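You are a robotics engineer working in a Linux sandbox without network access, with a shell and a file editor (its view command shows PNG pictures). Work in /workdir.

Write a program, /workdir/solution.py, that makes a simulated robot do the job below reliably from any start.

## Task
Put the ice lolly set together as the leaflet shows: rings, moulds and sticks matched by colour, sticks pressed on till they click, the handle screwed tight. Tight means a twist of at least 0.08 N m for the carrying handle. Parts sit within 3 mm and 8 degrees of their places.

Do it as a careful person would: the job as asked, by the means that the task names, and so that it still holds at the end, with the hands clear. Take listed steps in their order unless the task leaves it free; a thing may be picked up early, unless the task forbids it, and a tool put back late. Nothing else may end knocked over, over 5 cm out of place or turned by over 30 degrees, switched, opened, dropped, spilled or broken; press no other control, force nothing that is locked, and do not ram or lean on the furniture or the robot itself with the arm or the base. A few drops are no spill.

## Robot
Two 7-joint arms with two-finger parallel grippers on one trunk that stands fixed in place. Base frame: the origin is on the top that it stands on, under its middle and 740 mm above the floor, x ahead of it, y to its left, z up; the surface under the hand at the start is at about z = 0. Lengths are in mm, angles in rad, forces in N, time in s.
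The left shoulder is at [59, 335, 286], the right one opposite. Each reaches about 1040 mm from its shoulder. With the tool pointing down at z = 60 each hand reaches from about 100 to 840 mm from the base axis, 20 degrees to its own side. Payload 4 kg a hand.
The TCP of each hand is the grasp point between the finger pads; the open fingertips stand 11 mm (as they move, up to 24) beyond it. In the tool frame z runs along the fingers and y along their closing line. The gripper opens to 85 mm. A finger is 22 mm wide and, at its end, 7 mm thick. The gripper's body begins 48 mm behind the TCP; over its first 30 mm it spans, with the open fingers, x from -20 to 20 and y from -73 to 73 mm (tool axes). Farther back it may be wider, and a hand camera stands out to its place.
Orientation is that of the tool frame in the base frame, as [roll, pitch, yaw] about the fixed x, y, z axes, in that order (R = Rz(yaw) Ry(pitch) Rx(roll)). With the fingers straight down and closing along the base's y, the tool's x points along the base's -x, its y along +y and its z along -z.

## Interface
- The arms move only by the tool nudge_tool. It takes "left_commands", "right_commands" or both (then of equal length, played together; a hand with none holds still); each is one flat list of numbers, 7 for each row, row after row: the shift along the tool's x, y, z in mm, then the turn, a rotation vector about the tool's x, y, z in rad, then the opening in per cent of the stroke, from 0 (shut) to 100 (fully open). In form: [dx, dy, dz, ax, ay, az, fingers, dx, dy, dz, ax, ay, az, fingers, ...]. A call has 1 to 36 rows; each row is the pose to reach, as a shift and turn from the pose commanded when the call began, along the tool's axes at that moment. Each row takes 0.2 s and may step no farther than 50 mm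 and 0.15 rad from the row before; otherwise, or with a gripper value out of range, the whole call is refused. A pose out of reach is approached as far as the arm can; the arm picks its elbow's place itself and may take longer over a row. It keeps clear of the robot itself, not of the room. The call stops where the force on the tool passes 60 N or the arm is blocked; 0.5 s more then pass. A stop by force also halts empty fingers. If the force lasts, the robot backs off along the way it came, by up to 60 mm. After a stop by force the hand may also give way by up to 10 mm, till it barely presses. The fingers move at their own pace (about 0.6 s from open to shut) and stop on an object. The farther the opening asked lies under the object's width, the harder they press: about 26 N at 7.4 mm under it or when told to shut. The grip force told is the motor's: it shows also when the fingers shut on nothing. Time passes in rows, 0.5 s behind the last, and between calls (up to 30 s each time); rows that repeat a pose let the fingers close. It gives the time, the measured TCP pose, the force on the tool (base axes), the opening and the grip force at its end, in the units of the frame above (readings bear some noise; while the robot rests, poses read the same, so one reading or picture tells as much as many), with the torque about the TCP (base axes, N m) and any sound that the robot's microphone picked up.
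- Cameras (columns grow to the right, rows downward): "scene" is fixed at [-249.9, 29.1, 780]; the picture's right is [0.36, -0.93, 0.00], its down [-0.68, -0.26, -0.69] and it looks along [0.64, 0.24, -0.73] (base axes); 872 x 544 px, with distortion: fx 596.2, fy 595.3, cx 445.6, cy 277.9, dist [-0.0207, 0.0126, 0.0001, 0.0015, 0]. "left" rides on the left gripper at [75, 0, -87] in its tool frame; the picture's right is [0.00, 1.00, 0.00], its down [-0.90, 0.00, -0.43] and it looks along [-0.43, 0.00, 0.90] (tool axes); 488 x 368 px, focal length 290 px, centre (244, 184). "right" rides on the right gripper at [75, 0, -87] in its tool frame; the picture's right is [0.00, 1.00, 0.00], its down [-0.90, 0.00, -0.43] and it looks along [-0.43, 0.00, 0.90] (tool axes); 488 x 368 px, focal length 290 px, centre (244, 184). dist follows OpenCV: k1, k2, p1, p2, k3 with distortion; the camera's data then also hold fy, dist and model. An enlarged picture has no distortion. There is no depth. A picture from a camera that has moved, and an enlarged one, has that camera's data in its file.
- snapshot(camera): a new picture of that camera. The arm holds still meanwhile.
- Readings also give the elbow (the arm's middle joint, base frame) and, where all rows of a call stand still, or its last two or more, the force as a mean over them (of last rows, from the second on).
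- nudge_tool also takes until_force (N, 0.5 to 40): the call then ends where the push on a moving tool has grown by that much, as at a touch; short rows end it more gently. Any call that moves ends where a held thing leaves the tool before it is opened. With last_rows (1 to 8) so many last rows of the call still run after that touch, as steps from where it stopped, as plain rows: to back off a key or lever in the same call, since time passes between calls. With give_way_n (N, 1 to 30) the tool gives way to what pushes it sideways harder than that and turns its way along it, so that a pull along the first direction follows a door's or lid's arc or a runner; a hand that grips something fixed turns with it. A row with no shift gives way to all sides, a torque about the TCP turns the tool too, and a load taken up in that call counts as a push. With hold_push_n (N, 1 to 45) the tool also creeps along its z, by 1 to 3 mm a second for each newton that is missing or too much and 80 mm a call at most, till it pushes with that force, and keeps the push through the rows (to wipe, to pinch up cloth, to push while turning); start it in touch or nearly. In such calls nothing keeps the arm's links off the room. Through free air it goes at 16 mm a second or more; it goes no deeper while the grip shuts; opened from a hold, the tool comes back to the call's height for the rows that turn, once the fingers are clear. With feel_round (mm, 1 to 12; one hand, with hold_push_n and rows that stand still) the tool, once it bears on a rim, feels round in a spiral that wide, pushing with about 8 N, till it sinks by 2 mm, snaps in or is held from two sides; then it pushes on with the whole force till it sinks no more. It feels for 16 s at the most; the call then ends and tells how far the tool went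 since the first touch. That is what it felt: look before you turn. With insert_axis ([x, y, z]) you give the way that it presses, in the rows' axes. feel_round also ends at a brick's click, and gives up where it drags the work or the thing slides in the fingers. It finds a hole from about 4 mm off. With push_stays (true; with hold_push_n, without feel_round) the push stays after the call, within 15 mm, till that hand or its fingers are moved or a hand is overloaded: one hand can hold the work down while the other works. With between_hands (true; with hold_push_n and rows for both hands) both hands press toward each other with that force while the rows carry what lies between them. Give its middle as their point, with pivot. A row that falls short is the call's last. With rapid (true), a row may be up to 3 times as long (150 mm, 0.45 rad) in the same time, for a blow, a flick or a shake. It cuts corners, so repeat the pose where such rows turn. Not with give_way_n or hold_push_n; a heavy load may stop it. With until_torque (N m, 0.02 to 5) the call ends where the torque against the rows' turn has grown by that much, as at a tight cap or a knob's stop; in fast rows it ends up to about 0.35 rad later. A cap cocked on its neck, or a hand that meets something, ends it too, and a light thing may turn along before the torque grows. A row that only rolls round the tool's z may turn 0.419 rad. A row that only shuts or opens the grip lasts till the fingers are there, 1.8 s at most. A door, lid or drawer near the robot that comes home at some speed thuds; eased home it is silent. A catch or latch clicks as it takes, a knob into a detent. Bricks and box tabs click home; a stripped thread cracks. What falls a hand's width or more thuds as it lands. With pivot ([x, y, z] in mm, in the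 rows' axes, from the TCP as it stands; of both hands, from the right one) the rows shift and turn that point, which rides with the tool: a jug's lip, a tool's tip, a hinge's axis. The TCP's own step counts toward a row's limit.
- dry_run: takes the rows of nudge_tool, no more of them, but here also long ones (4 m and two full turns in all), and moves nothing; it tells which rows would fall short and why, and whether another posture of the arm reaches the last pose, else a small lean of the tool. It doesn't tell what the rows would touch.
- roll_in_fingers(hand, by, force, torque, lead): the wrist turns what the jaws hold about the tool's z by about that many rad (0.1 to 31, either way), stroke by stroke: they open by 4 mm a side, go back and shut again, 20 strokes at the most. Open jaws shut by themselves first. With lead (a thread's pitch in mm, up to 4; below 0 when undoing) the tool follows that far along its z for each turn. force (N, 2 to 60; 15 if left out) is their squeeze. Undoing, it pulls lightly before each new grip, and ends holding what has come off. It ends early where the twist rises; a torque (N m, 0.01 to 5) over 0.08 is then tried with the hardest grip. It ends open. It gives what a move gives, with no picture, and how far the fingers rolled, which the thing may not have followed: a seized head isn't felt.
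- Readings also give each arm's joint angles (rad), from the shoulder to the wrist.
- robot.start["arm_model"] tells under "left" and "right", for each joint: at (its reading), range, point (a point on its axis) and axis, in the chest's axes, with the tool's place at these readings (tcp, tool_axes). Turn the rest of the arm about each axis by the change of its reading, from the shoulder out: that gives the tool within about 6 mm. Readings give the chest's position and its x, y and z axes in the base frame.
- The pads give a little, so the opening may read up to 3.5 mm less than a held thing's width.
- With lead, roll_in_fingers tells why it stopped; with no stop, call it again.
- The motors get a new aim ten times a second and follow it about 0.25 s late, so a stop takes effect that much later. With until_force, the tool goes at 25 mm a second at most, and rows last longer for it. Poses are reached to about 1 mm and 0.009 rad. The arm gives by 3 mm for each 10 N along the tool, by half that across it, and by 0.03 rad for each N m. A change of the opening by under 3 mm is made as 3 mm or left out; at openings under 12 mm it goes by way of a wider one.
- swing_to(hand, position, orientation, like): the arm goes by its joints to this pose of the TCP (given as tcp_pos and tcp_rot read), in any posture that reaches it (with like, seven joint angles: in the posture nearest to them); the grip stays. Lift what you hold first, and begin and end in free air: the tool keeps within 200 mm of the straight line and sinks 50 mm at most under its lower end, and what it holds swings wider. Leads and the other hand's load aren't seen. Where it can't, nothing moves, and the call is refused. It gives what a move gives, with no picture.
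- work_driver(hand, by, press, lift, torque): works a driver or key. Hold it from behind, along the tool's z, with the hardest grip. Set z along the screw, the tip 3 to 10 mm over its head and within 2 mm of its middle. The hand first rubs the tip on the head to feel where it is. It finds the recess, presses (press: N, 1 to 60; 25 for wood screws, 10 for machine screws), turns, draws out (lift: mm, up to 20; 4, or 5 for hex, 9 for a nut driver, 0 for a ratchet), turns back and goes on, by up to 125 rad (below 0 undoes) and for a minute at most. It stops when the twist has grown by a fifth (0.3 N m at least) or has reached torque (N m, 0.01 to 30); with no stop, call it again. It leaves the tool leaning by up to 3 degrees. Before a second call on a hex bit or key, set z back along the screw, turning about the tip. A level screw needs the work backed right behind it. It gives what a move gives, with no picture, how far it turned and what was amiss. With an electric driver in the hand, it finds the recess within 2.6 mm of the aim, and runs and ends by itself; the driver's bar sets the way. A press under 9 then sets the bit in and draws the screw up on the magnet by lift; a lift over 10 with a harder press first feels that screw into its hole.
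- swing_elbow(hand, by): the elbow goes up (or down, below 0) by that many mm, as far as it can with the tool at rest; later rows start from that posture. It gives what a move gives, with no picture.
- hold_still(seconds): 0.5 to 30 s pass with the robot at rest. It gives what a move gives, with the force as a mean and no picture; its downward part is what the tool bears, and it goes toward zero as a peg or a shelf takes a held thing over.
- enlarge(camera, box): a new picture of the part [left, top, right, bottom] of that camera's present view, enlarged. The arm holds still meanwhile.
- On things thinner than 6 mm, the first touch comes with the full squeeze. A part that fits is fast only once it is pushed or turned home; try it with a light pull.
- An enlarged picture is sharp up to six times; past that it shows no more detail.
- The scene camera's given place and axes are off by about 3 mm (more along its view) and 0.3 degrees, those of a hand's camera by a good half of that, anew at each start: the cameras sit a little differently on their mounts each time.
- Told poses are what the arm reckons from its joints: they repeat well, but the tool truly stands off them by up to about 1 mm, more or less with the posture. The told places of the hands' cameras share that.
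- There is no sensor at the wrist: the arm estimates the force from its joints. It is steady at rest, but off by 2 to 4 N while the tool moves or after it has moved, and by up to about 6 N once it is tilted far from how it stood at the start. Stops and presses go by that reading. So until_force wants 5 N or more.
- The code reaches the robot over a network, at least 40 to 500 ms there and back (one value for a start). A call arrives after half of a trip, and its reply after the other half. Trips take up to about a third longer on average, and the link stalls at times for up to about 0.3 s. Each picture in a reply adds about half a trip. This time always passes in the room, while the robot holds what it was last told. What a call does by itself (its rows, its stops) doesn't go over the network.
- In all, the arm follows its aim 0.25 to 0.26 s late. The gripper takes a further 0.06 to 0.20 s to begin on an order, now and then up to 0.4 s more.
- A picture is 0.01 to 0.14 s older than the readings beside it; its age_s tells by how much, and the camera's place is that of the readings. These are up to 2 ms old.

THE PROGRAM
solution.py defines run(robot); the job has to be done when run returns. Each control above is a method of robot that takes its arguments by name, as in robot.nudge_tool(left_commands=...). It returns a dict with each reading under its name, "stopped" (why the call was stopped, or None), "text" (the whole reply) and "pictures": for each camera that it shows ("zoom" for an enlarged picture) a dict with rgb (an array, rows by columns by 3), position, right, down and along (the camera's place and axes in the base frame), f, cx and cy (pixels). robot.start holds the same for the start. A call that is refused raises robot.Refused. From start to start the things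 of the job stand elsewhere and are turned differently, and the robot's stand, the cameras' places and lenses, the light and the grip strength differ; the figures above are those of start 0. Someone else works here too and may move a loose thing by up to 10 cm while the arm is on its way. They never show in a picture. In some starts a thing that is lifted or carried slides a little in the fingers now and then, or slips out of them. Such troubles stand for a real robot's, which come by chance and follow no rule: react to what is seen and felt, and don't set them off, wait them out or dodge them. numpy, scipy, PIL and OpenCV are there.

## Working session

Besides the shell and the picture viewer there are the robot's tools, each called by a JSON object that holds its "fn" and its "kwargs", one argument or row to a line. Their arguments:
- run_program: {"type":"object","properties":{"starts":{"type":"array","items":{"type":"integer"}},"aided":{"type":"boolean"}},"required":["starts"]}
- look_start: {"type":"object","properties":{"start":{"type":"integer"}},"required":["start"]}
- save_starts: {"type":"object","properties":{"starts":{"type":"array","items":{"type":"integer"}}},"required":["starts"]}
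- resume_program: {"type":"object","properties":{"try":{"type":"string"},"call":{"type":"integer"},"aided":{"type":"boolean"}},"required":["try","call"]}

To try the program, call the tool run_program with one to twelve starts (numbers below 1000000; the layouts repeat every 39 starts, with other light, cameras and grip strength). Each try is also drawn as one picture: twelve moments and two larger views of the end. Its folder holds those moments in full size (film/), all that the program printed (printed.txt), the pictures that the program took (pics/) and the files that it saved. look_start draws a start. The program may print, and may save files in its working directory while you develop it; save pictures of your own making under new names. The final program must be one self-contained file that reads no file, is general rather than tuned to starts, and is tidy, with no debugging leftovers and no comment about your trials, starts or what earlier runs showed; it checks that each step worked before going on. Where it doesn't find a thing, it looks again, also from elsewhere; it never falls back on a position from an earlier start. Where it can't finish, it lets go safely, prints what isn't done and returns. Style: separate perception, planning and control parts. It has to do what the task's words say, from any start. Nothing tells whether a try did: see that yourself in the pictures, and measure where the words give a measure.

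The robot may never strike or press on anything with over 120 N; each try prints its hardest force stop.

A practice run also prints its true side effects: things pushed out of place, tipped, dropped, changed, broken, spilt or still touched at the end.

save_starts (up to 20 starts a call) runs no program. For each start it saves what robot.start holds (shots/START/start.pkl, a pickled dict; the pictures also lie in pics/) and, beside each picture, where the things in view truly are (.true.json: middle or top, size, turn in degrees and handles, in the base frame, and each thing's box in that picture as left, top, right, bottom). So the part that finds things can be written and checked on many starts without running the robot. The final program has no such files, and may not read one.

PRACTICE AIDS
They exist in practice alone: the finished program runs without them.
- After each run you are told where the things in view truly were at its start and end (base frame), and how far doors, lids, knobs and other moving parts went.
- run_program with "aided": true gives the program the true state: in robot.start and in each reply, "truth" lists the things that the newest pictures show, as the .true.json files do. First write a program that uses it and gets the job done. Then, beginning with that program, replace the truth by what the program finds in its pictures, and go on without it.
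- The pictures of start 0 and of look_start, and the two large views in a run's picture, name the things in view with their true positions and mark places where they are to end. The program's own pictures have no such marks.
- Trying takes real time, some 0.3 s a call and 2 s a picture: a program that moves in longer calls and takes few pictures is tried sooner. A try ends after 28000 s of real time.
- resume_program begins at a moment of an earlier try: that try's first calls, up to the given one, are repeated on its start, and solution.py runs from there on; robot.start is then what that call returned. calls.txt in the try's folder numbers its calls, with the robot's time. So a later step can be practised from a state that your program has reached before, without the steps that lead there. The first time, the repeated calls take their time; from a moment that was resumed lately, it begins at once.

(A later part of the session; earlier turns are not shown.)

View /workdir/v/m.png

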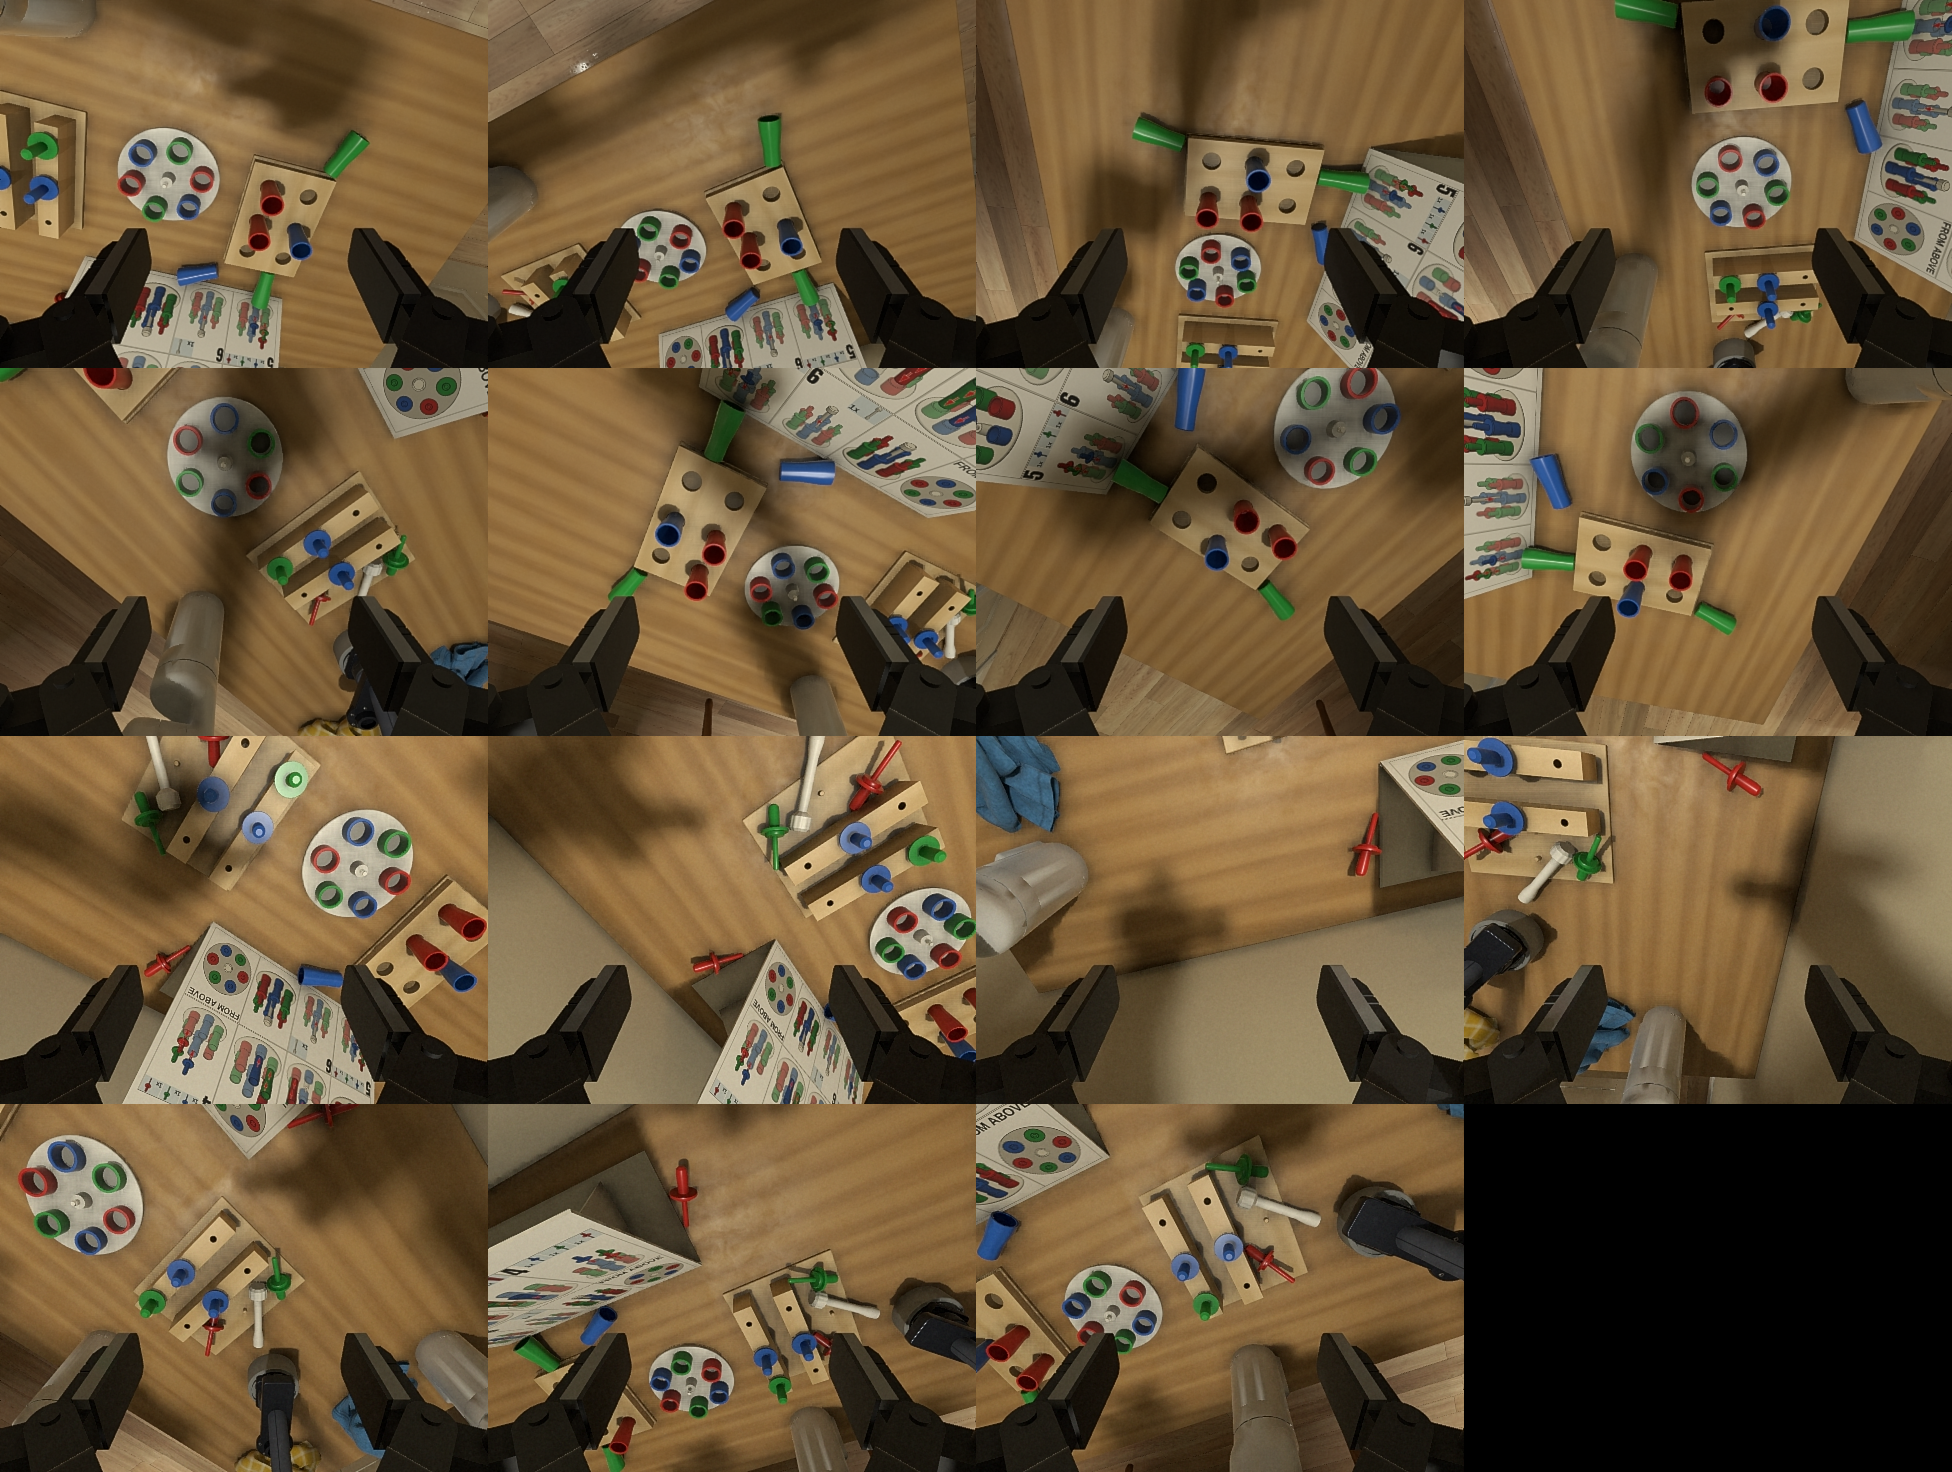

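{"fn": "run_program", "kwargs": {
  "starts": [12,13,14,15,16,17,18,19,20,21,22,23],
  "aided": true
}}

```text
start 12: the program ran to its end; ended at 68 s after 35 calls; force stops 0; side effects: none; picture: runs/012_start12/film.png
truly, at the start (base frame, mm): lolly stand middle [423.0, 355.0, 22.0], turned -135.0 degrees; lolly mould middle [521.0, 429.0, 39.0], turned -136.0 degrees; lolly mould middle [566.0, 566.0, 47.0], turned -135.0 degrees; lolly mould middle [614.0, 416.0, 47.0], turned -135.0 degrees; lolly mould middle [515.0, 515.0, 47.0], turned -135.0 degrees; lolly mould middle [665.0, 467.0, 47.0], turned -135.0 degrees; lolly mould middle [616.0, 517.0, 47.0], turned -135.0 degrees; lolly stick middle [174.0, 193.0, 31.0], turned 160.0 degrees; lolly stick middle [330.0, 58.0, 23.0], turned -90.0 degrees; lolly stick middle [345.0, 233.0, 57.0], turned 17.0 degrees; lolly stick middle [423.0, 171.0, 23.0], turned 28.0 degrees; lolly stick middle [200.0, 305.0, 23.0], turned 116.0 degrees; lolly stick middle [270.0, 172.0, 59.0], turned -137.0 degrees; carrying handle middle [168.0, 89.0, 17.0], turned -113.0 degrees; mould board middle [590.0, 491.0, 12.0], turned -135.0 degrees; stick board middle [270.0, 172.0, 30.0], turned -137.0 degrees
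truly, at the end (base frame, mm): lolly stand middle [423.0, 355.0, 22.0], turned -135.0 degrees; lolly mould middle [521.0, 429.0, 39.0], turned -136.0 degrees; lolly mould middle [566.0, 566.0, 47.0], turned -135.0 degrees; lolly mould middle [614.0, 416.0, 47.0], turned -135.0 degrees; lolly mould middle [515.0, 515.0, 47.0], turned -135.0 degrees; lolly mould middle [665.0, 467.0, 47.0], turned -135.0 degrees; lolly mould middle [616.0, 517.0, 47.0], turned -135.0 degrees; lolly stick middle [174.0, 193.0, 31.0], turned 160.0 degrees; lolly stick middle [330.0, 58.0, 23.0], turned -90.0 degrees; lolly stick middle [345.0, 233.0, 57.0], turned 17.0 degrees; lolly stick middle [423.0, 171.0, 23.0], turned 28.0 degrees; lolly stick middle [200.0, 305.0, 23.0], turned 116.0 degrees; lolly stick middle [270.0, 172.0, 59.0], turned -137.0 degrees; carrying handle middle [168.0, 89.0, 17.0], turned -113.0 degrees; stick board middle [270.0, 172.0, 30.0], turned -137.0 degrees

start 13: the program ran to its end; ended at 58 s after 35 calls; force stops 0; side effects: none; picture: runs/012_start13/film.png
truly, at the start (base frame, mm): lolly stand middle [352.0, 303.0, 22.0], turned -136.0 degrees; lolly mould middle [494.0, 395.0, 47.0], turned -135.0 degrees; lolly mould middle [496.0, 496.0, 47.0], turned -135.0 degrees; lolly mould middle [544.0, 346.0, 47.0], turned -135.0 degrees; lolly mould middle [368.0, 488.0, 17.0], turned 60.0 degrees; lolly mould middle [595.0, 397.0, 47.0], turned -135.0 degrees; lolly mould middle [545.0, 446.0, 47.0], turned -135.0 degrees; lolly stick middle [114.0, 131.0, 31.0], turned 167.0 degrees; lolly stick middle [251.0, 53.0, 59.0], turned -135.0 degrees; lolly stick middle [297.0, 200.0, 23.0], turned 37.0 degrees;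 lolly stick middle [301.0, 102.0, 59.0], turned -135.0 degrees; lolly stick middle [138.0, 254.0, 23.0], turned 176.0 degrees; lolly stick middle [202.0, 102.0, 59.0], turned -135.0 degrees; carrying handle middle [187.0, 46.0, 21.0], turned 47.0 degrees; mould board middle [520.0, 421.0, 12.0], turned -135.0 degrees; stick board middle [202.0, 102.0, 30.0], turned -135.0 degrees
truly, at the end (base frame, mm): lolly stand middle [352.0, 303.0, 22.0], turned -136.0 degrees; lolly mould middle [494.0, 395.0, 47.0], turned -135.0 degrees; lolly mould middle [496.0, 496.0, 47.0], turned -135.0 degrees; lolly mould middle [544.0, 346.0, 47.0], turned -135.0 degrees; lolly mould middle [368.0, 488.0, 17.0], turned 60.0 degrees; lolly mould middle [595.0, 397.0, 47.0], turned -135.0 degrees; lolly mould middle [545.0, 446.0, 47.0], turned -135.0 degrees; lolly stick middle [114.0, 131.0, 31.0], turned 167.0 degrees; lolly stick middle [251.0, 53.0, 59.0], turned -135.0 degrees; lolly stick middle [297.0, 200.0, 23.0], turned 37.0 degrees; lolly stick middle [301.0, 102.0, 59.0], turned -135.0 degrees; lolly stick middle [138.0, 254.0, 23.0], turned 176.0 degrees; lolly stick middle [202.0, 102.0, 59.0], turned -135.0 degrees; carrying handle middle [187.0, 46.0, 21.0], turned 47.0 degrees; stick board middle [202.0, 102.0, 30.0], turned -135.0 degrees

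start 14: the program ran to its end; ended at 68 s after 35 calls; force stops 0; side effects: none; picture: runs/012_start14/film.png
truly, at the start (base frame, mm): lolly stand middle [334.0, 300.0, 22.0], turned -159.0 degrees; lolly mould middle [496.0, 399.0, 47.0], turned -137.0 degrees; lolly mould middle [501.0, 499.0, 47.0], turned -137.0 degrees; lolly mould middle [544.0, 348.0, 47.0], turned -137.0 degrees; lolly mould middle [448.0, 450.0, 47.0], turned -137.0 degrees; lolly mould middle [596.0, 397.0, 47.0], turned -137.0 degrees; lolly mould middle [549.0, 448.0, 47.0], turned -137.0 degrees; lolly stick middle [152.0, 152.0, 59.0], turned -135.0 degrees; lolly stick middle [251.0, 53.0, 59.0], turned -135.0 degrees; lolly stick middle [251.0, 152.0, 59.0], turned -135.0 degrees; lolly stick middle [411.0, 165.0, 23.0], turned 101.0 degrees; lolly stick middle [202.0, 202.0, 59.0], turned -135.0 degrees; lolly stick middle [202.0, 103.0, 59.0], turned -135.0 degrees; carrying handle middle [188.0, 41.0, 22.0], turned 24.0 degrees; lolly leaflet middle [593.0, 82.0, 133.0], turned -131.0 degrees; stick board middle [202.0, 103.0, 30.0], turned -135.0 degrees
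truly, at the end (base frame, mm): lolly stand middle [334.0, 300.0, 22.0], turned -159.0 degrees; lolly mould middle [496.0, 399.0, 47.0], turned -137.0 degrees; lolly mould middle [501.0, 499.0, 47.0], turned -137.0 degrees; lolly mould middle [544.0, 348.0, 47.0], turned -137.0 degrees; lolly mould middle [448.0, 450.0, 47.0], turned -137.0 degrees; lolly mould middle [596.0, 397.0, 47.0], turned -137.0 degrees; lolly mould middle [549.0, 448.0, 47.0], turned -137.0 degrees; lolly stick middle [152.0, 152.0, 59.0], turned -135.0 degrees; lolly stick middle [251.0, 53.0, 59.0], turned -135.0 degrees; lolly stick middle [251.0, 152.0, 59.0], turned -135.0 degrees; lolly stick middle [411.0, 165.0, 23.0], turned 101.0 degrees; lolly stick middle [202.0, 202.0, 59.0], turned -135.0 degrees; lolly stick middle [202.0, 103.0, 59.0], turned -135.0 degrees; carrying handle middle [188.0, 41.0, 22.0], turned 24.0 degrees; stick board middle [202.0, 103.0, 30.0], turned -135.0 degrees

start 15: the program ran to its end; ended at 60 s after 35 calls; force stops 0; side effects: none; picture: runs/012_start15/film.png
truly, at the start (base frame, mm): lolly stand middle [379.0, 318.0, 22.0], turned 58.0 degrees; lolly mould middle [494.0, 466.0, 47.0], turned -135.0 degrees; lolly mould middle [496.0, 566.0, 47.0], turned -135.0 degrees; lolly mould middle [506.0, 373.0, 39.0], turned 47.0 degrees; lolly mould middle [445.0, 515.0, 47.0], turned -135.0 degrees; lolly mould middle [595.0, 467.0, 47.0], turned -135.0 degrees; lolly mould middle [545.0, 517.0, 47.0], turned -135.0 degrees; lolly stick middle [118.0, 203.0, 31.0], turned -43.0 degrees; lolly stick middle [239.0, 122.0, 59.0], turned -139.0 degrees; lolly stick middle [245.0, 221.0, 59.0], turned -139.0 degrees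; lolly stick middle [291.0, 168.0, 59.0], turned -139.0 degrees; lolly stick middle [178.0, 370.0, 23.0], turned -79.0 degrees; lolly stick middle [193.0, 174.0, 59.0], turned -139.0 degrees; carrying handle middle [87.0, 128.0, 18.0], turned -154.0 degrees; lolly leaflet middle [547.0, 122.0, 133.0], turned -141.0 degrees; mould board middle [520.0, 491.0, 12.0], turned -135.0 degrees
truly, at the end (base frame, mm): lolly stand middle [379.0, 318.0, 22.0], turned 58.0 degrees; lolly mould middle [494.0, 466.0, 47.0], turned -135.0 degrees; lolly mould middle [496.0, 566.0, 47.0], turned -135.0 degrees; lolly mould middle [506.0, 373.0, 39.0], turned 47.0 degrees; lolly mould middle [445.0, 515.0, 47.0], turned -135.0 degrees; lolly mould middle [595.0, 467.0, 47.0], turned -135.0 degrees; lolly mould middle [545.0, 517.0, 47.0], turned -135.0 degrees; lolly stick middle [118.0, 203.0, 31.0], turned -43.0 degrees; lolly stick middle [239.0, 122.0, 59.0], turned -139.0 degrees; lolly stick middle [245.0, 221.0, 59.0], turned -139.0 degrees; lolly stick middle [291.0, 168.0, 59.0], turned -139.0 degrees; lolly stick middle [178.0, 370.0, 23.0], turned -79.0 degrees; lolly stick middle [193.0, 174.0, 59.0], turned -139.0 degrees; carrying handle middle [87.0, 128.0, 18.0], turned -154.0 degrees; stick board middle [193.0, 174.0, 30.0], turned -139.0 degrees; lolly leaflet middle [547.0, 122.0, 133.0], turned -141.0 degrees

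start 16: the program ran to its end; ended at 62 s after 35 calls; force stops 0; side effects: none; picture: runs/012_start16/film.png
truly, at the start (base frame, mm): lolly stand middle [351.0, 375.0, 22.0], turned -139.0 degrees; lolly mould middle [530.0, 431.0, 47.0], turned -135.0 degrees; lolly mould middle [531.0, 531.0, 47.0], turned -135.0 degrees; lolly mould middle [626.0, 300.0, 35.0], turned -178.0 degrees; lolly mould middle [480.0, 480.0, 47.0], turned -135.0 degrees; lolly mould middle [630.0, 432.0, 47.0], turned -135.0 degrees; lolly mould middle [581.0, 481.0, 47.0], turned -135.0 degrees; lolly stick middle [187.0, 187.0, 59.0], turned -135.0 degrees; lolly stick middle [294.0, 39.0, 29.0], turned 71.0 degrees; lolly stick middle [335.0, 269.0, 23.0], turned 37.0 degrees; lolly stick middle [405.0, 136.0, 23.0], turned 35.0 degrees; lolly stick middle [237.0, 237.0, 59.0], turned -135.0 degrees; lolly stick middle [237.0, 138.0, 59.0], turned -135.0 degrees; carrying handle middle [201.0, 70.0, 20.0], turned -6.0 degrees; lolly leaflet middle [593.0, 104.0, 133.0], turned -135.0 degrees; stick board middle [237.0, 138.0, 30.0], turned -135.0 degrees
truly, at the end (base frame, mm): lolly stand middle [351.0, 375.0, 22.0], turned -139.0 degrees; lolly mould middle [530.0, 431.0, 47.0], turned -135.0 degrees; lolly mould middle [531.0, 531.0, 47.0], turned -135.0 degrees; lolly mould middle [626.0, 300.0, 35.0], turned -178.0 degrees; lolly mould middle [480.0, 480.0, 47.0], turned -135.0 degrees; lolly mould middle [630.0, 432.0, 47.0], turned -135.0 degrees; lolly mould middle [581.0, 481.0, 47.0], turned -135.0 degrees; lolly stick middle [187.0, 187.0, 59.0], turned -135.0 degrees; lolly stick middle [294.0, 39.0, 29.0], turned 71.0 degrees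; lolly stick middle [335.0, 269.0, 23.0], turned 37.0 degrees; lolly stick middle [405.0, 136.0, 23.0], turned 35.0 degrees; lolly stick middle [237.0, 237.0, 59.0], turned -135.0 degrees; lolly stick middle [237.0, 138.0, 59.0], turned -135.0 degrees; carrying handle middle [201.0, 70.0, 20.0], turned -6.0 degrees; stick board middle [237.0, 138.0, 30.0], turned -135.0 degrees

start 17: the program ran to its end; ended at 54 s after 35 calls; force stops 0; side effects: none; picture: runs/012_start17/film.png
truly, at the start (base frame, mm): lolly stand middle [300.0, 327.0, 22.0], turned -125.0 degrees; lolly mould middle [494.0, 395.0, 47.0], turned -135.0 degrees; lolly mould middle [496.0, 496.0, 47.0], turned -135.0 degrees; lolly mould middle [544.0, 346.0, 47.0], turned -135.0 degrees; lolly mould middle [426.0, 512.0, 39.0], turned -179.0 degrees; lolly mould middle [595.0, 397.0, 47.0], turned -135.0 degrees; lolly mould middle [545.0, 446.0, 47.0], turned -135.0 degrees; lolly stick middle [152.0, 152.0, 59.0], turned -135.0 degrees; lolly stick middle [265.0, -13.0, 23.0], turned -83.0 degrees; lolly stick middle [251.0, 152.0, 59.0], turned -135.0 degrees; lolly stick middle [354.0, 47.0, 24.0], turned 55.0 degrees; lolly stick middle [143.0, 252.0, 23.0], turned -115.0 degrees; lolly stick middle [202.0, 102.0, 59.0], turned -135.0 degrees; carrying handle middle [95.0, 70.0, 18.0], turned -179.0 degrees; lolly leaflet middle [563.0, 80.0, 133.0], turned -134.0 degrees; stick board middle [202.0, 102.0, 30.0], turned -135.0 degrees
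truly, at the end (base frame, mm): lolly stand middle [300.0, 327.0, 22.0], turned -125.0 degrees; lolly mould middle [494.0, 395.0, 47.0], turned -135.0 degrees; lolly mould middle [496.0, 496.0, 47.0], turned -135.0 degrees; lolly mould middle [544.0, 346.0, 47.0], turned -135.0 degrees; lolly mould middle [426.0, 512.0, 39.0], turned -179.0 degrees; lolly mould middle [595.0, 397.0, 47.0], turned -135.0 degrees; lolly mould middle [545.0, 446.0, 47.0], turned -135.0 degrees; lolly stick middle [152.0, 152.0, 59.0], turned -135.0 degrees; lolly stick middle [265.0, -13.0, 23.0], turned -83.0 degrees; lolly stick middle [251.0, 152.0, 59.0], turned -135.0 degrees; lolly stick middle [354.0, 47.0, 24.0], turned 55.0 degrees; lolly stick middle [143.0, 252.0, 23.0], turned -115.0 degrees; lolly stick middle [202.0, 102.0, 59.0], turned -135.0 degrees; carrying handle middle [95.0, 70.0, 18.0], turned -179.0 degrees; stick board middle [202.0, 102.0, 30.0], turned -135.0 degrees; lolly leaflet middle [563.0, 80.0, 133.0], turned -134.0 degrees

start 18: the program ran to its end; ended at 59 s after 35 calls; force stops 0; side effects: none; picture: runs/012_start18/film.png
truly, at the start (base frame, mm): lolly stand middle [282.0, 106.0, 22.0], turned -94.0 degrees; lolly mould middle [320.0, 278.0, 47.0], turned -90.0 degrees; lolly mould middle [250.0, 350.0, 47.0], turned -90.0 degrees; lolly mould middle [390.0, 278.0, 47.0], turned -90.0 degrees; lolly mould middle [250.0, 278.0, 47.0], turned -90.0 degrees; lolly mould middle [390.0, 350.0, 47.0], turned -90.0 degrees; lolly mould middle [320.0, 350.0, 47.0], turned -90.0 degrees; lolly stick middle [250.0, -135.0, 59.0], turned -90.0 degrees; lolly stick middle [390.0, -135.0, 59.0], turned -90.0 degrees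; lolly stick middle [337.0, 10.0, 23.0], turned 94.0 degrees; lolly stick middle [390.0, -65.0, 59.0], turned -90.0 degrees; lolly stick middle [170.0, -98.0, 23.0], turned 165.0 degrees; lolly stick middle [378.0, -183.0, 31.0], turned 17.0 degrees; carrying handle middle [340.0, -253.0, 17.0], turned -95.0 degrees; lolly leaflet middle [571.0, 53.0, 133.0], turned -86.0 degrees; mould board middle [320.0, 314.0, 12.0], turned -90.0 degrees
truly, at the end (base frame, mm): lolly stand middle [282.0, 106.0, 22.0], turned -94.0 degrees; lolly mould middle [320.0, 278.0, 47.0], turned -90.0 degrees; lolly mould middle [250.0, 350.0, 47.0], turned -90.0 degrees; lolly mould middle [390.0, 278.0, 47.0], turned -90.0 degrees; lolly mould middle [250.0, 278.0, 47.0], turned -90.0 degrees; lolly mould middle [390.0, 350.0, 47.0], turned -90.0 degrees; lolly mould middle [320.0, 350.0, 47.0], turned -90.0 degrees; lolly stick middle [390.0, -135.0, 59.0], turned -90.0 degrees; lolly stick middle [337.0, 10.0, 23.0], turned 94.0 degrees; lolly stick middle [390.0, -65.0, 59.0], turned -90.0 degrees; lolly stick middle [170.0, -98.0, 23.0], turned 165.0 degrees; lolly stick middle [378.0, -183.0, 31.0], turned 17.0 degrees; carrying handle middle [340.0, -253.0, 17.0], turned -95.0 degrees; stick board middle [320.0, -135.0, 30.0], turned -90.0 degrees; lolly leaflet middle [571.0, 53.0, 133.0], turned -86.0 degrees

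start 19: the program ran to its end; ended at 65 s after 35 calls; force stops 0; side effects: none; picture: runs/012_start19/film.png
truly, at the start (base frame, mm): lolly stand middle [441.0, 341.0, 22.0], turned -135.0 degrees; lolly mould middle [565.0, 466.0, 47.0], turned -135.0 degrees; lolly mould middle [566.0, 566.0, 47.0], turned -135.0 degrees; lolly mould middle [614.0, 416.0, 47.0], turned -135.0 degrees; lolly mould middle [478.0, 606.0, 17.0], turned -151.0 degrees; lolly mould middle [665.0, 467.0, 47.0], turned -135.0 degrees; lolly mould middle [616.0, 517.0, 47.0], turned -135.0 degrees; lolly stick middle [223.0, 223.0, 59.0], turned -135.0 degrees; lolly stick middle [322.0, 124.0, 59.0], turned -135.0 degrees; lolly stick middle [306.0, 325.0, 23.0], turned -177.0 degrees; lolly stick middle [371.0, 173.0, 59.0], turned -135.0 degrees; lolly stick middle [251.0, 373.0, 23.0], turned -136.0 degrees; lolly stick middle [272.0, 173.0, 59.0], turned -135.0 degrees; carrying handle middle [190.0, 149.0, 17.0], turned -96.0 degrees; stick board middle [272.0, 173.0, 30.0], turned -135.0 degrees; mould board middle [590.0, 491.0, 12.0], turned -135.0 degrees
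truly, at the end (base frame, mm): lolly stand middle [441.0, 341.0, 22.0], turned -135.0 degrees; lolly mould middle [565.0, 466.0, 47.0], turned -135.0 degrees; lolly mould middle [566.0, 566.0, 47.0], turned -135.0 degrees; lolly mould middle [614.0, 416.0, 47.0], turned -135.0 degrees; lolly mould middle [478.0, 606.0, 17.0], turned -151.0 degrees; lolly mould middle [616.0, 517.0, 47.0], turned -135.0 degrees; lolly stick middle [223.0, 223.0, 59.0], turned -135.0 degrees; lolly stick middle [322.0, 124.0, 59.0], turned -135.0 degrees; lolly stick middle [306.0, 325.0, 23.0], turned -177.0 degrees; lolly stick middle [371.0, 173.0, 59.0], turned -135.0 degrees; lolly stick middle [251.0, 373.0, 23.0], turned -136.0 degrees; lolly stick middle [272.0, 173.0, 59.0], turned -135.0 degrees; carrying handle middle [190.0, 149.0, 17.0], turned -96.0 degrees; stick board middle [272.0, 173.0, 30.0], turned -135.0 degrees

start 20: the program ran to its end; ended at 57 s after 35 calls; force stops 0; side effects: none; picture: runs/012_start20/film.png
truly, at the start (base frame, mm): lolly stand middle [345.0, 230.0, 22.0], turned -130.0 degrees; lolly mould middle [459.0, 360.0, 47.0], turned -135.0 degrees; lolly mould middle [460.0, 460.0, 47.0], turned -135.0 degrees; lolly mould middle [508.0, 310.0, 47.0], turned -135.0 degrees; lolly mould middle [364.0, 451.0, 39.0], turned -23.0 degrees; lolly mould middle [559.0, 361.0, 47.0], turned -135.0 degrees; lolly mould middle [510.0, 411.0, 47.0], turned -135.0 degrees; lolly stick middle [117.0, 117.0, 59.0], turned -135.0 degrees; lolly stick middle [216.0, 18.0, 59.0], turned -135.0 degrees; lolly stick middle [216.0, 117.0, 59.0], turned -135.0 degrees; lolly stick middle [265.0, 67.0, 59.0], turned -135.0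 degrees; lolly stick middle [123.0, 249.0, 23.0], turned -150.0 degrees; lolly stick middle [166.0, 67.0, 59.0], turned -135.0 degrees; carrying handle middle [107.0, 46.0, 22.0], turned 133.0 degrees; lolly leaflet middle [600.0, 136.0, 133.0], turned -127.0 degrees; stick board middle [166.0, 67.0, 30.0], turned -135.0 degrees
truly, at the end (base frame, mm): lolly stand middle [345.0, 230.0, 22.0], turned -130.0 degrees; lolly mould middle [459.0, 360.0, 47.0], turned -135.0 degrees; lolly mould middle [460.0, 460.0, 47.0], turned -135.0 degrees; lolly mould middle [508.0, 310.0, 47.0], turned -135.0 degrees; lolly mould middle [364.0, 451.0, 39.0], turned -23.0 degrees; lolly mould middle [559.0, 361.0, 47.0], turned -135.0 degrees; lolly mould middle [510.0, 411.0, 47.0], turned -135.0 degrees; lolly stick middle [117.0, 117.0, 59.0], turned -135.0 degrees; lolly stick middle [216.0, 18.0, 59.0], turned -135.0 degrees; lolly stick middle [216.0, 117.0, 59.0], turned -135.0 degrees; lolly stick middle [265.0, 67.0, 59.0], turned -135.0 degrees; lolly stick middle [123.0, 249.0, 23.0], turned -150.0 degrees; lolly stick middle [166.0, 67.0, 59.0], turned -135.0 degrees; carrying handle middle [107.0, 46.0, 22.0], turned 133.0 degrees; stick board middle [166.0, 67.0, 30.0], turned -135.0 degrees

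start 21: the program ran to its end; ended at 57 s after 35 calls; force stops 0; side effects: none; picture: runs/012_start21/film.png
truly, at the start (base frame, mm): lolly stand middle [400.0, 384.0, 22.0], turned -105.0 degrees; lolly mould middle [600.0, 431.0, 47.0], turned -135.0 degrees; lolly mould middle [532.0, 598.0, 17.0], turned 39.0 degrees; lolly mould middle [650.0, 381.0, 47.0], turned -135.0 degrees; lolly mould middle [551.0, 480.0, 47.0], turned -135.0 degrees; lolly mould middle [701.0, 432.0, 47.0], turned -135.0 degrees; lolly mould middle [651.0, 481.0, 47.0], turned -135.0 degrees; lolly stick middle [200.0, 174.0, 31.0], turned 165.0 degrees; lolly stick middle [338.0, 55.0, 31.0], turned 120.0 degrees; lolly stick middle [357.0, 187.0, 59.0], turned -135.0 degrees; lolly stick middle [455.0, 81.0, 22.0], turned 57.0 degrees; lolly stick middle [308.0, 237.0, 59.0], turned -135.0 degrees; lolly stick middle [308.0, 138.0, 59.0], turned -135.0 degrees; carrying handle middle [210.0, 51.0, 18.0], turned -118.0 degrees; stick board middle [308.0, 138.0, 30.0], turned -135.0 degrees; lolly leaflet middle [677.0, 100.0, 133.0], turned -135.0 degrees
truly, at the end (base frame, mm): lolly stand middle [400.0, 384.0, 22.0], turned -105.0 degrees; lolly mould middle [600.0, 431.0, 47.0], turned -135.0 degrees; lolly mould middle [532.0, 598.0, 17.0], turned 39.0 degrees; lolly mould middle [650.0, 381.0, 47.0], turned -135.0 degrees; lolly mould middle [551.0, 480.0, 47.0], turned -135.0 degrees; lolly mould middle [701.0, 432.0, 47.0], turned -135.0 degrees; lolly mould middle [651.0, 481.0, 47.0], turned -135.0 degrees; lolly stick middle [200.0, 174.0, 31.0], turned 165.0 degrees; lolly stick middle [338.0, 55.0, 31.0], turned 120.0 degrees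; lolly stick middle [357.0, 187.0, 59.0], turned -135.0 degrees; lolly stick middle [455.0, 81.0, 22.0], turned 57.0 degrees; lolly stick middle [308.0, 237.0, 59.0], turned -135.0 degrees; lolly stick middle [308.0, 138.0, 59.0], turned -135.0 degrees; carrying handle middle [210.0, 51.0, 18.0], turned -118.0 degrees; stick board middle [308.0, 138.0, 30.0], turned -135.0 degrees

start 22: the program ran to its end; ended at 62 s after 35 calls; force stops 0; side effects: none; picture: runs/012_start22/film.png
truly, at the start (base frame, mm): lolly stand middle [304.0, 429.0, 22.0], turned 134.0 degrees; lolly mould middle [494.0, 466.0, 47.0], turned -135.0 degrees; lolly mould middle [496.0, 566.0, 47.0], turned -135.0 degrees; lolly mould middle [544.0, 416.0, 47.0], turned -135.0 degrees; lolly mould middle [407.0, 564.0, 39.0], turned 131.0 degrees; lolly mould middle [595.0, 467.0, 47.0], turned -135.0 degrees; lolly mould middle [545.0, 517.0, 47.0], turned -135.0 degrees; lolly stick middle [152.0, 223.0, 59.0], turned -135.0 degrees; lolly stick middle [251.0, 124.0, 59.0], turned -135.0 degrees; lolly stick middle [251.0, 223.0, 59.0], turned -135.0 degrees; lolly stick middle [382.0, 164.0, 17.0], turned -49.0 degrees; lolly stick middle [204.0, 326.0, 23.0], turned 1.0 degrees; lolly stick middle [202.0, 173.0, 59.0], turned -135.0 degrees; carrying handle middle [138.0, 66.0, 17.0], turned 180.0 degrees; lolly leaflet middle [571.0, 136.0, 133.0], turned -135.0 degrees; mould board middle [520.0, 491.0, 12.0], turned -135.0 degrees
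truly, at the end (base frame, mm): lolly stand middle [304.0, 429.0, 22.0], turned 134.0 degrees; lolly mould middle [494.0, 466.0, 47.0], turned -135.0 degrees; lolly mould middle [496.0, 566.0, 47.0], turned -135.0 degrees; lolly mould middle [544.0, 416.0, 47.0], turned -135.0 degrees; lolly mould middle [407.0, 564.0, 39.0], turned 131.0 degrees; lolly mould middle [595.0, 467.0, 47.0], turned -135.0 degrees; lolly mould middle [545.0, 517.0, 47.0], turned -135.0 degrees; lolly stick middle [152.0, 223.0, 59.0], turned -135.0 degrees; lolly stick middle [251.0, 124.0, 59.0], turned -135.0 degrees; lolly stick middle [251.0, 223.0, 59.0], turned -135.0 degrees; lolly stick middle [382.0, 164.0, 17.0], turned -49.0 degrees; lolly stick middle [204.0, 326.0, 23.0], turned 1.0 degrees; lolly stick middle [202.0, 173.0, 59.0], turned -135.0 degrees; carrying handle middle [138.0, 66.0, 17.0], turned 180.0 degrees; stick board middle [202.0, 173.0, 30.0], turned -135.0 degrees

start 23: the program ran to its end; ended at 59 s after 35 calls; force stops 0; side effects: none; picture: runs/012_start23/film.png
truly, at the start (base frame, mm): lolly stand middle [332.0, 325.0, 22.0], turned -40.0 degrees; lolly mould middle [494.0, 395.0, 47.0], turned -135.0 degrees; lolly mould middle [496.0, 496.0, 47.0], turned -135.0 degrees; lolly mould middle [544.0, 346.0, 47.0], turned -135.0 degrees; lolly mould middle [385.0, 470.0, 39.0], turned -21.0 degrees; lolly mould middle [595.0, 397.0, 47.0], turned -135.0 degrees; lolly mould middle [545.0, 446.0, 47.0], turned -135.0 degrees; lolly stick middle [152.0, 152.0, 59.0], turned -135.0 degrees; lolly stick middle [251.0, 53.0, 59.0], turned -135.0 degrees; lolly stick middle [299.0, 216.0, 17.0], turned -125.0 degrees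; lolly stick middle [457.0, 125.0, 18.0], turned -63.0 degrees; lolly stick middle [104.0, 240.0, 23.0], turned 129.0 degrees; lolly stick middle [202.0, 102.0, 59.0], turned -135.0 degrees; carrying handle middle [153.0, 21.0, 17.0], turned 179.0 degrees; mould board middle [520.0, 421.0, 12.0], turned -135.0 degrees; stick board middle [202.0, 102.0, 30.0], turned -135.0 degrees
truly, at the end (base frame, mm): lolly stand middle [332.0, 325.0, 22.0], turned -40.0 degrees; lolly mould middle [494.0, 395.0, 47.0], turned -135.0 degrees; lolly mould middle [496.0, 496.0, 47.0], turned -135.0 degrees; lolly mould middle [544.0, 346.0, 47.0], turned -135.0 degrees; lolly mould middle [385.0, 470.0, 39.0], turned -21.0 degrees; lolly mould middle [595.0, 397.0, 47.0], turned -135.0 degrees; lolly mould middle [545.0, 446.0, 47.0], turned -135.0 degrees; lolly stick middle [152.0, 152.0, 59.0], turned -135.0 degrees; lolly stick middle [251.0, 53.0, 59.0], turned -135.0 degrees; lolly stick middle [299.0, 216.0, 17.0], turned -125.0 degrees; lolly stick middle [457.0, 125.0, 18.0], turned -63.0 degrees; lolly stick middle [104.0, 240.0, 23.0], turned 129.0 degrees; lolly stick middle [202.0, 102.0, 59.0], turned -135.0 degrees; carrying handle middle [153.0, 21.0, 17.0], turned 179.0 degrees; stick board middle [202.0, 102.0, 30.0], turned -135.0 degrees
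```

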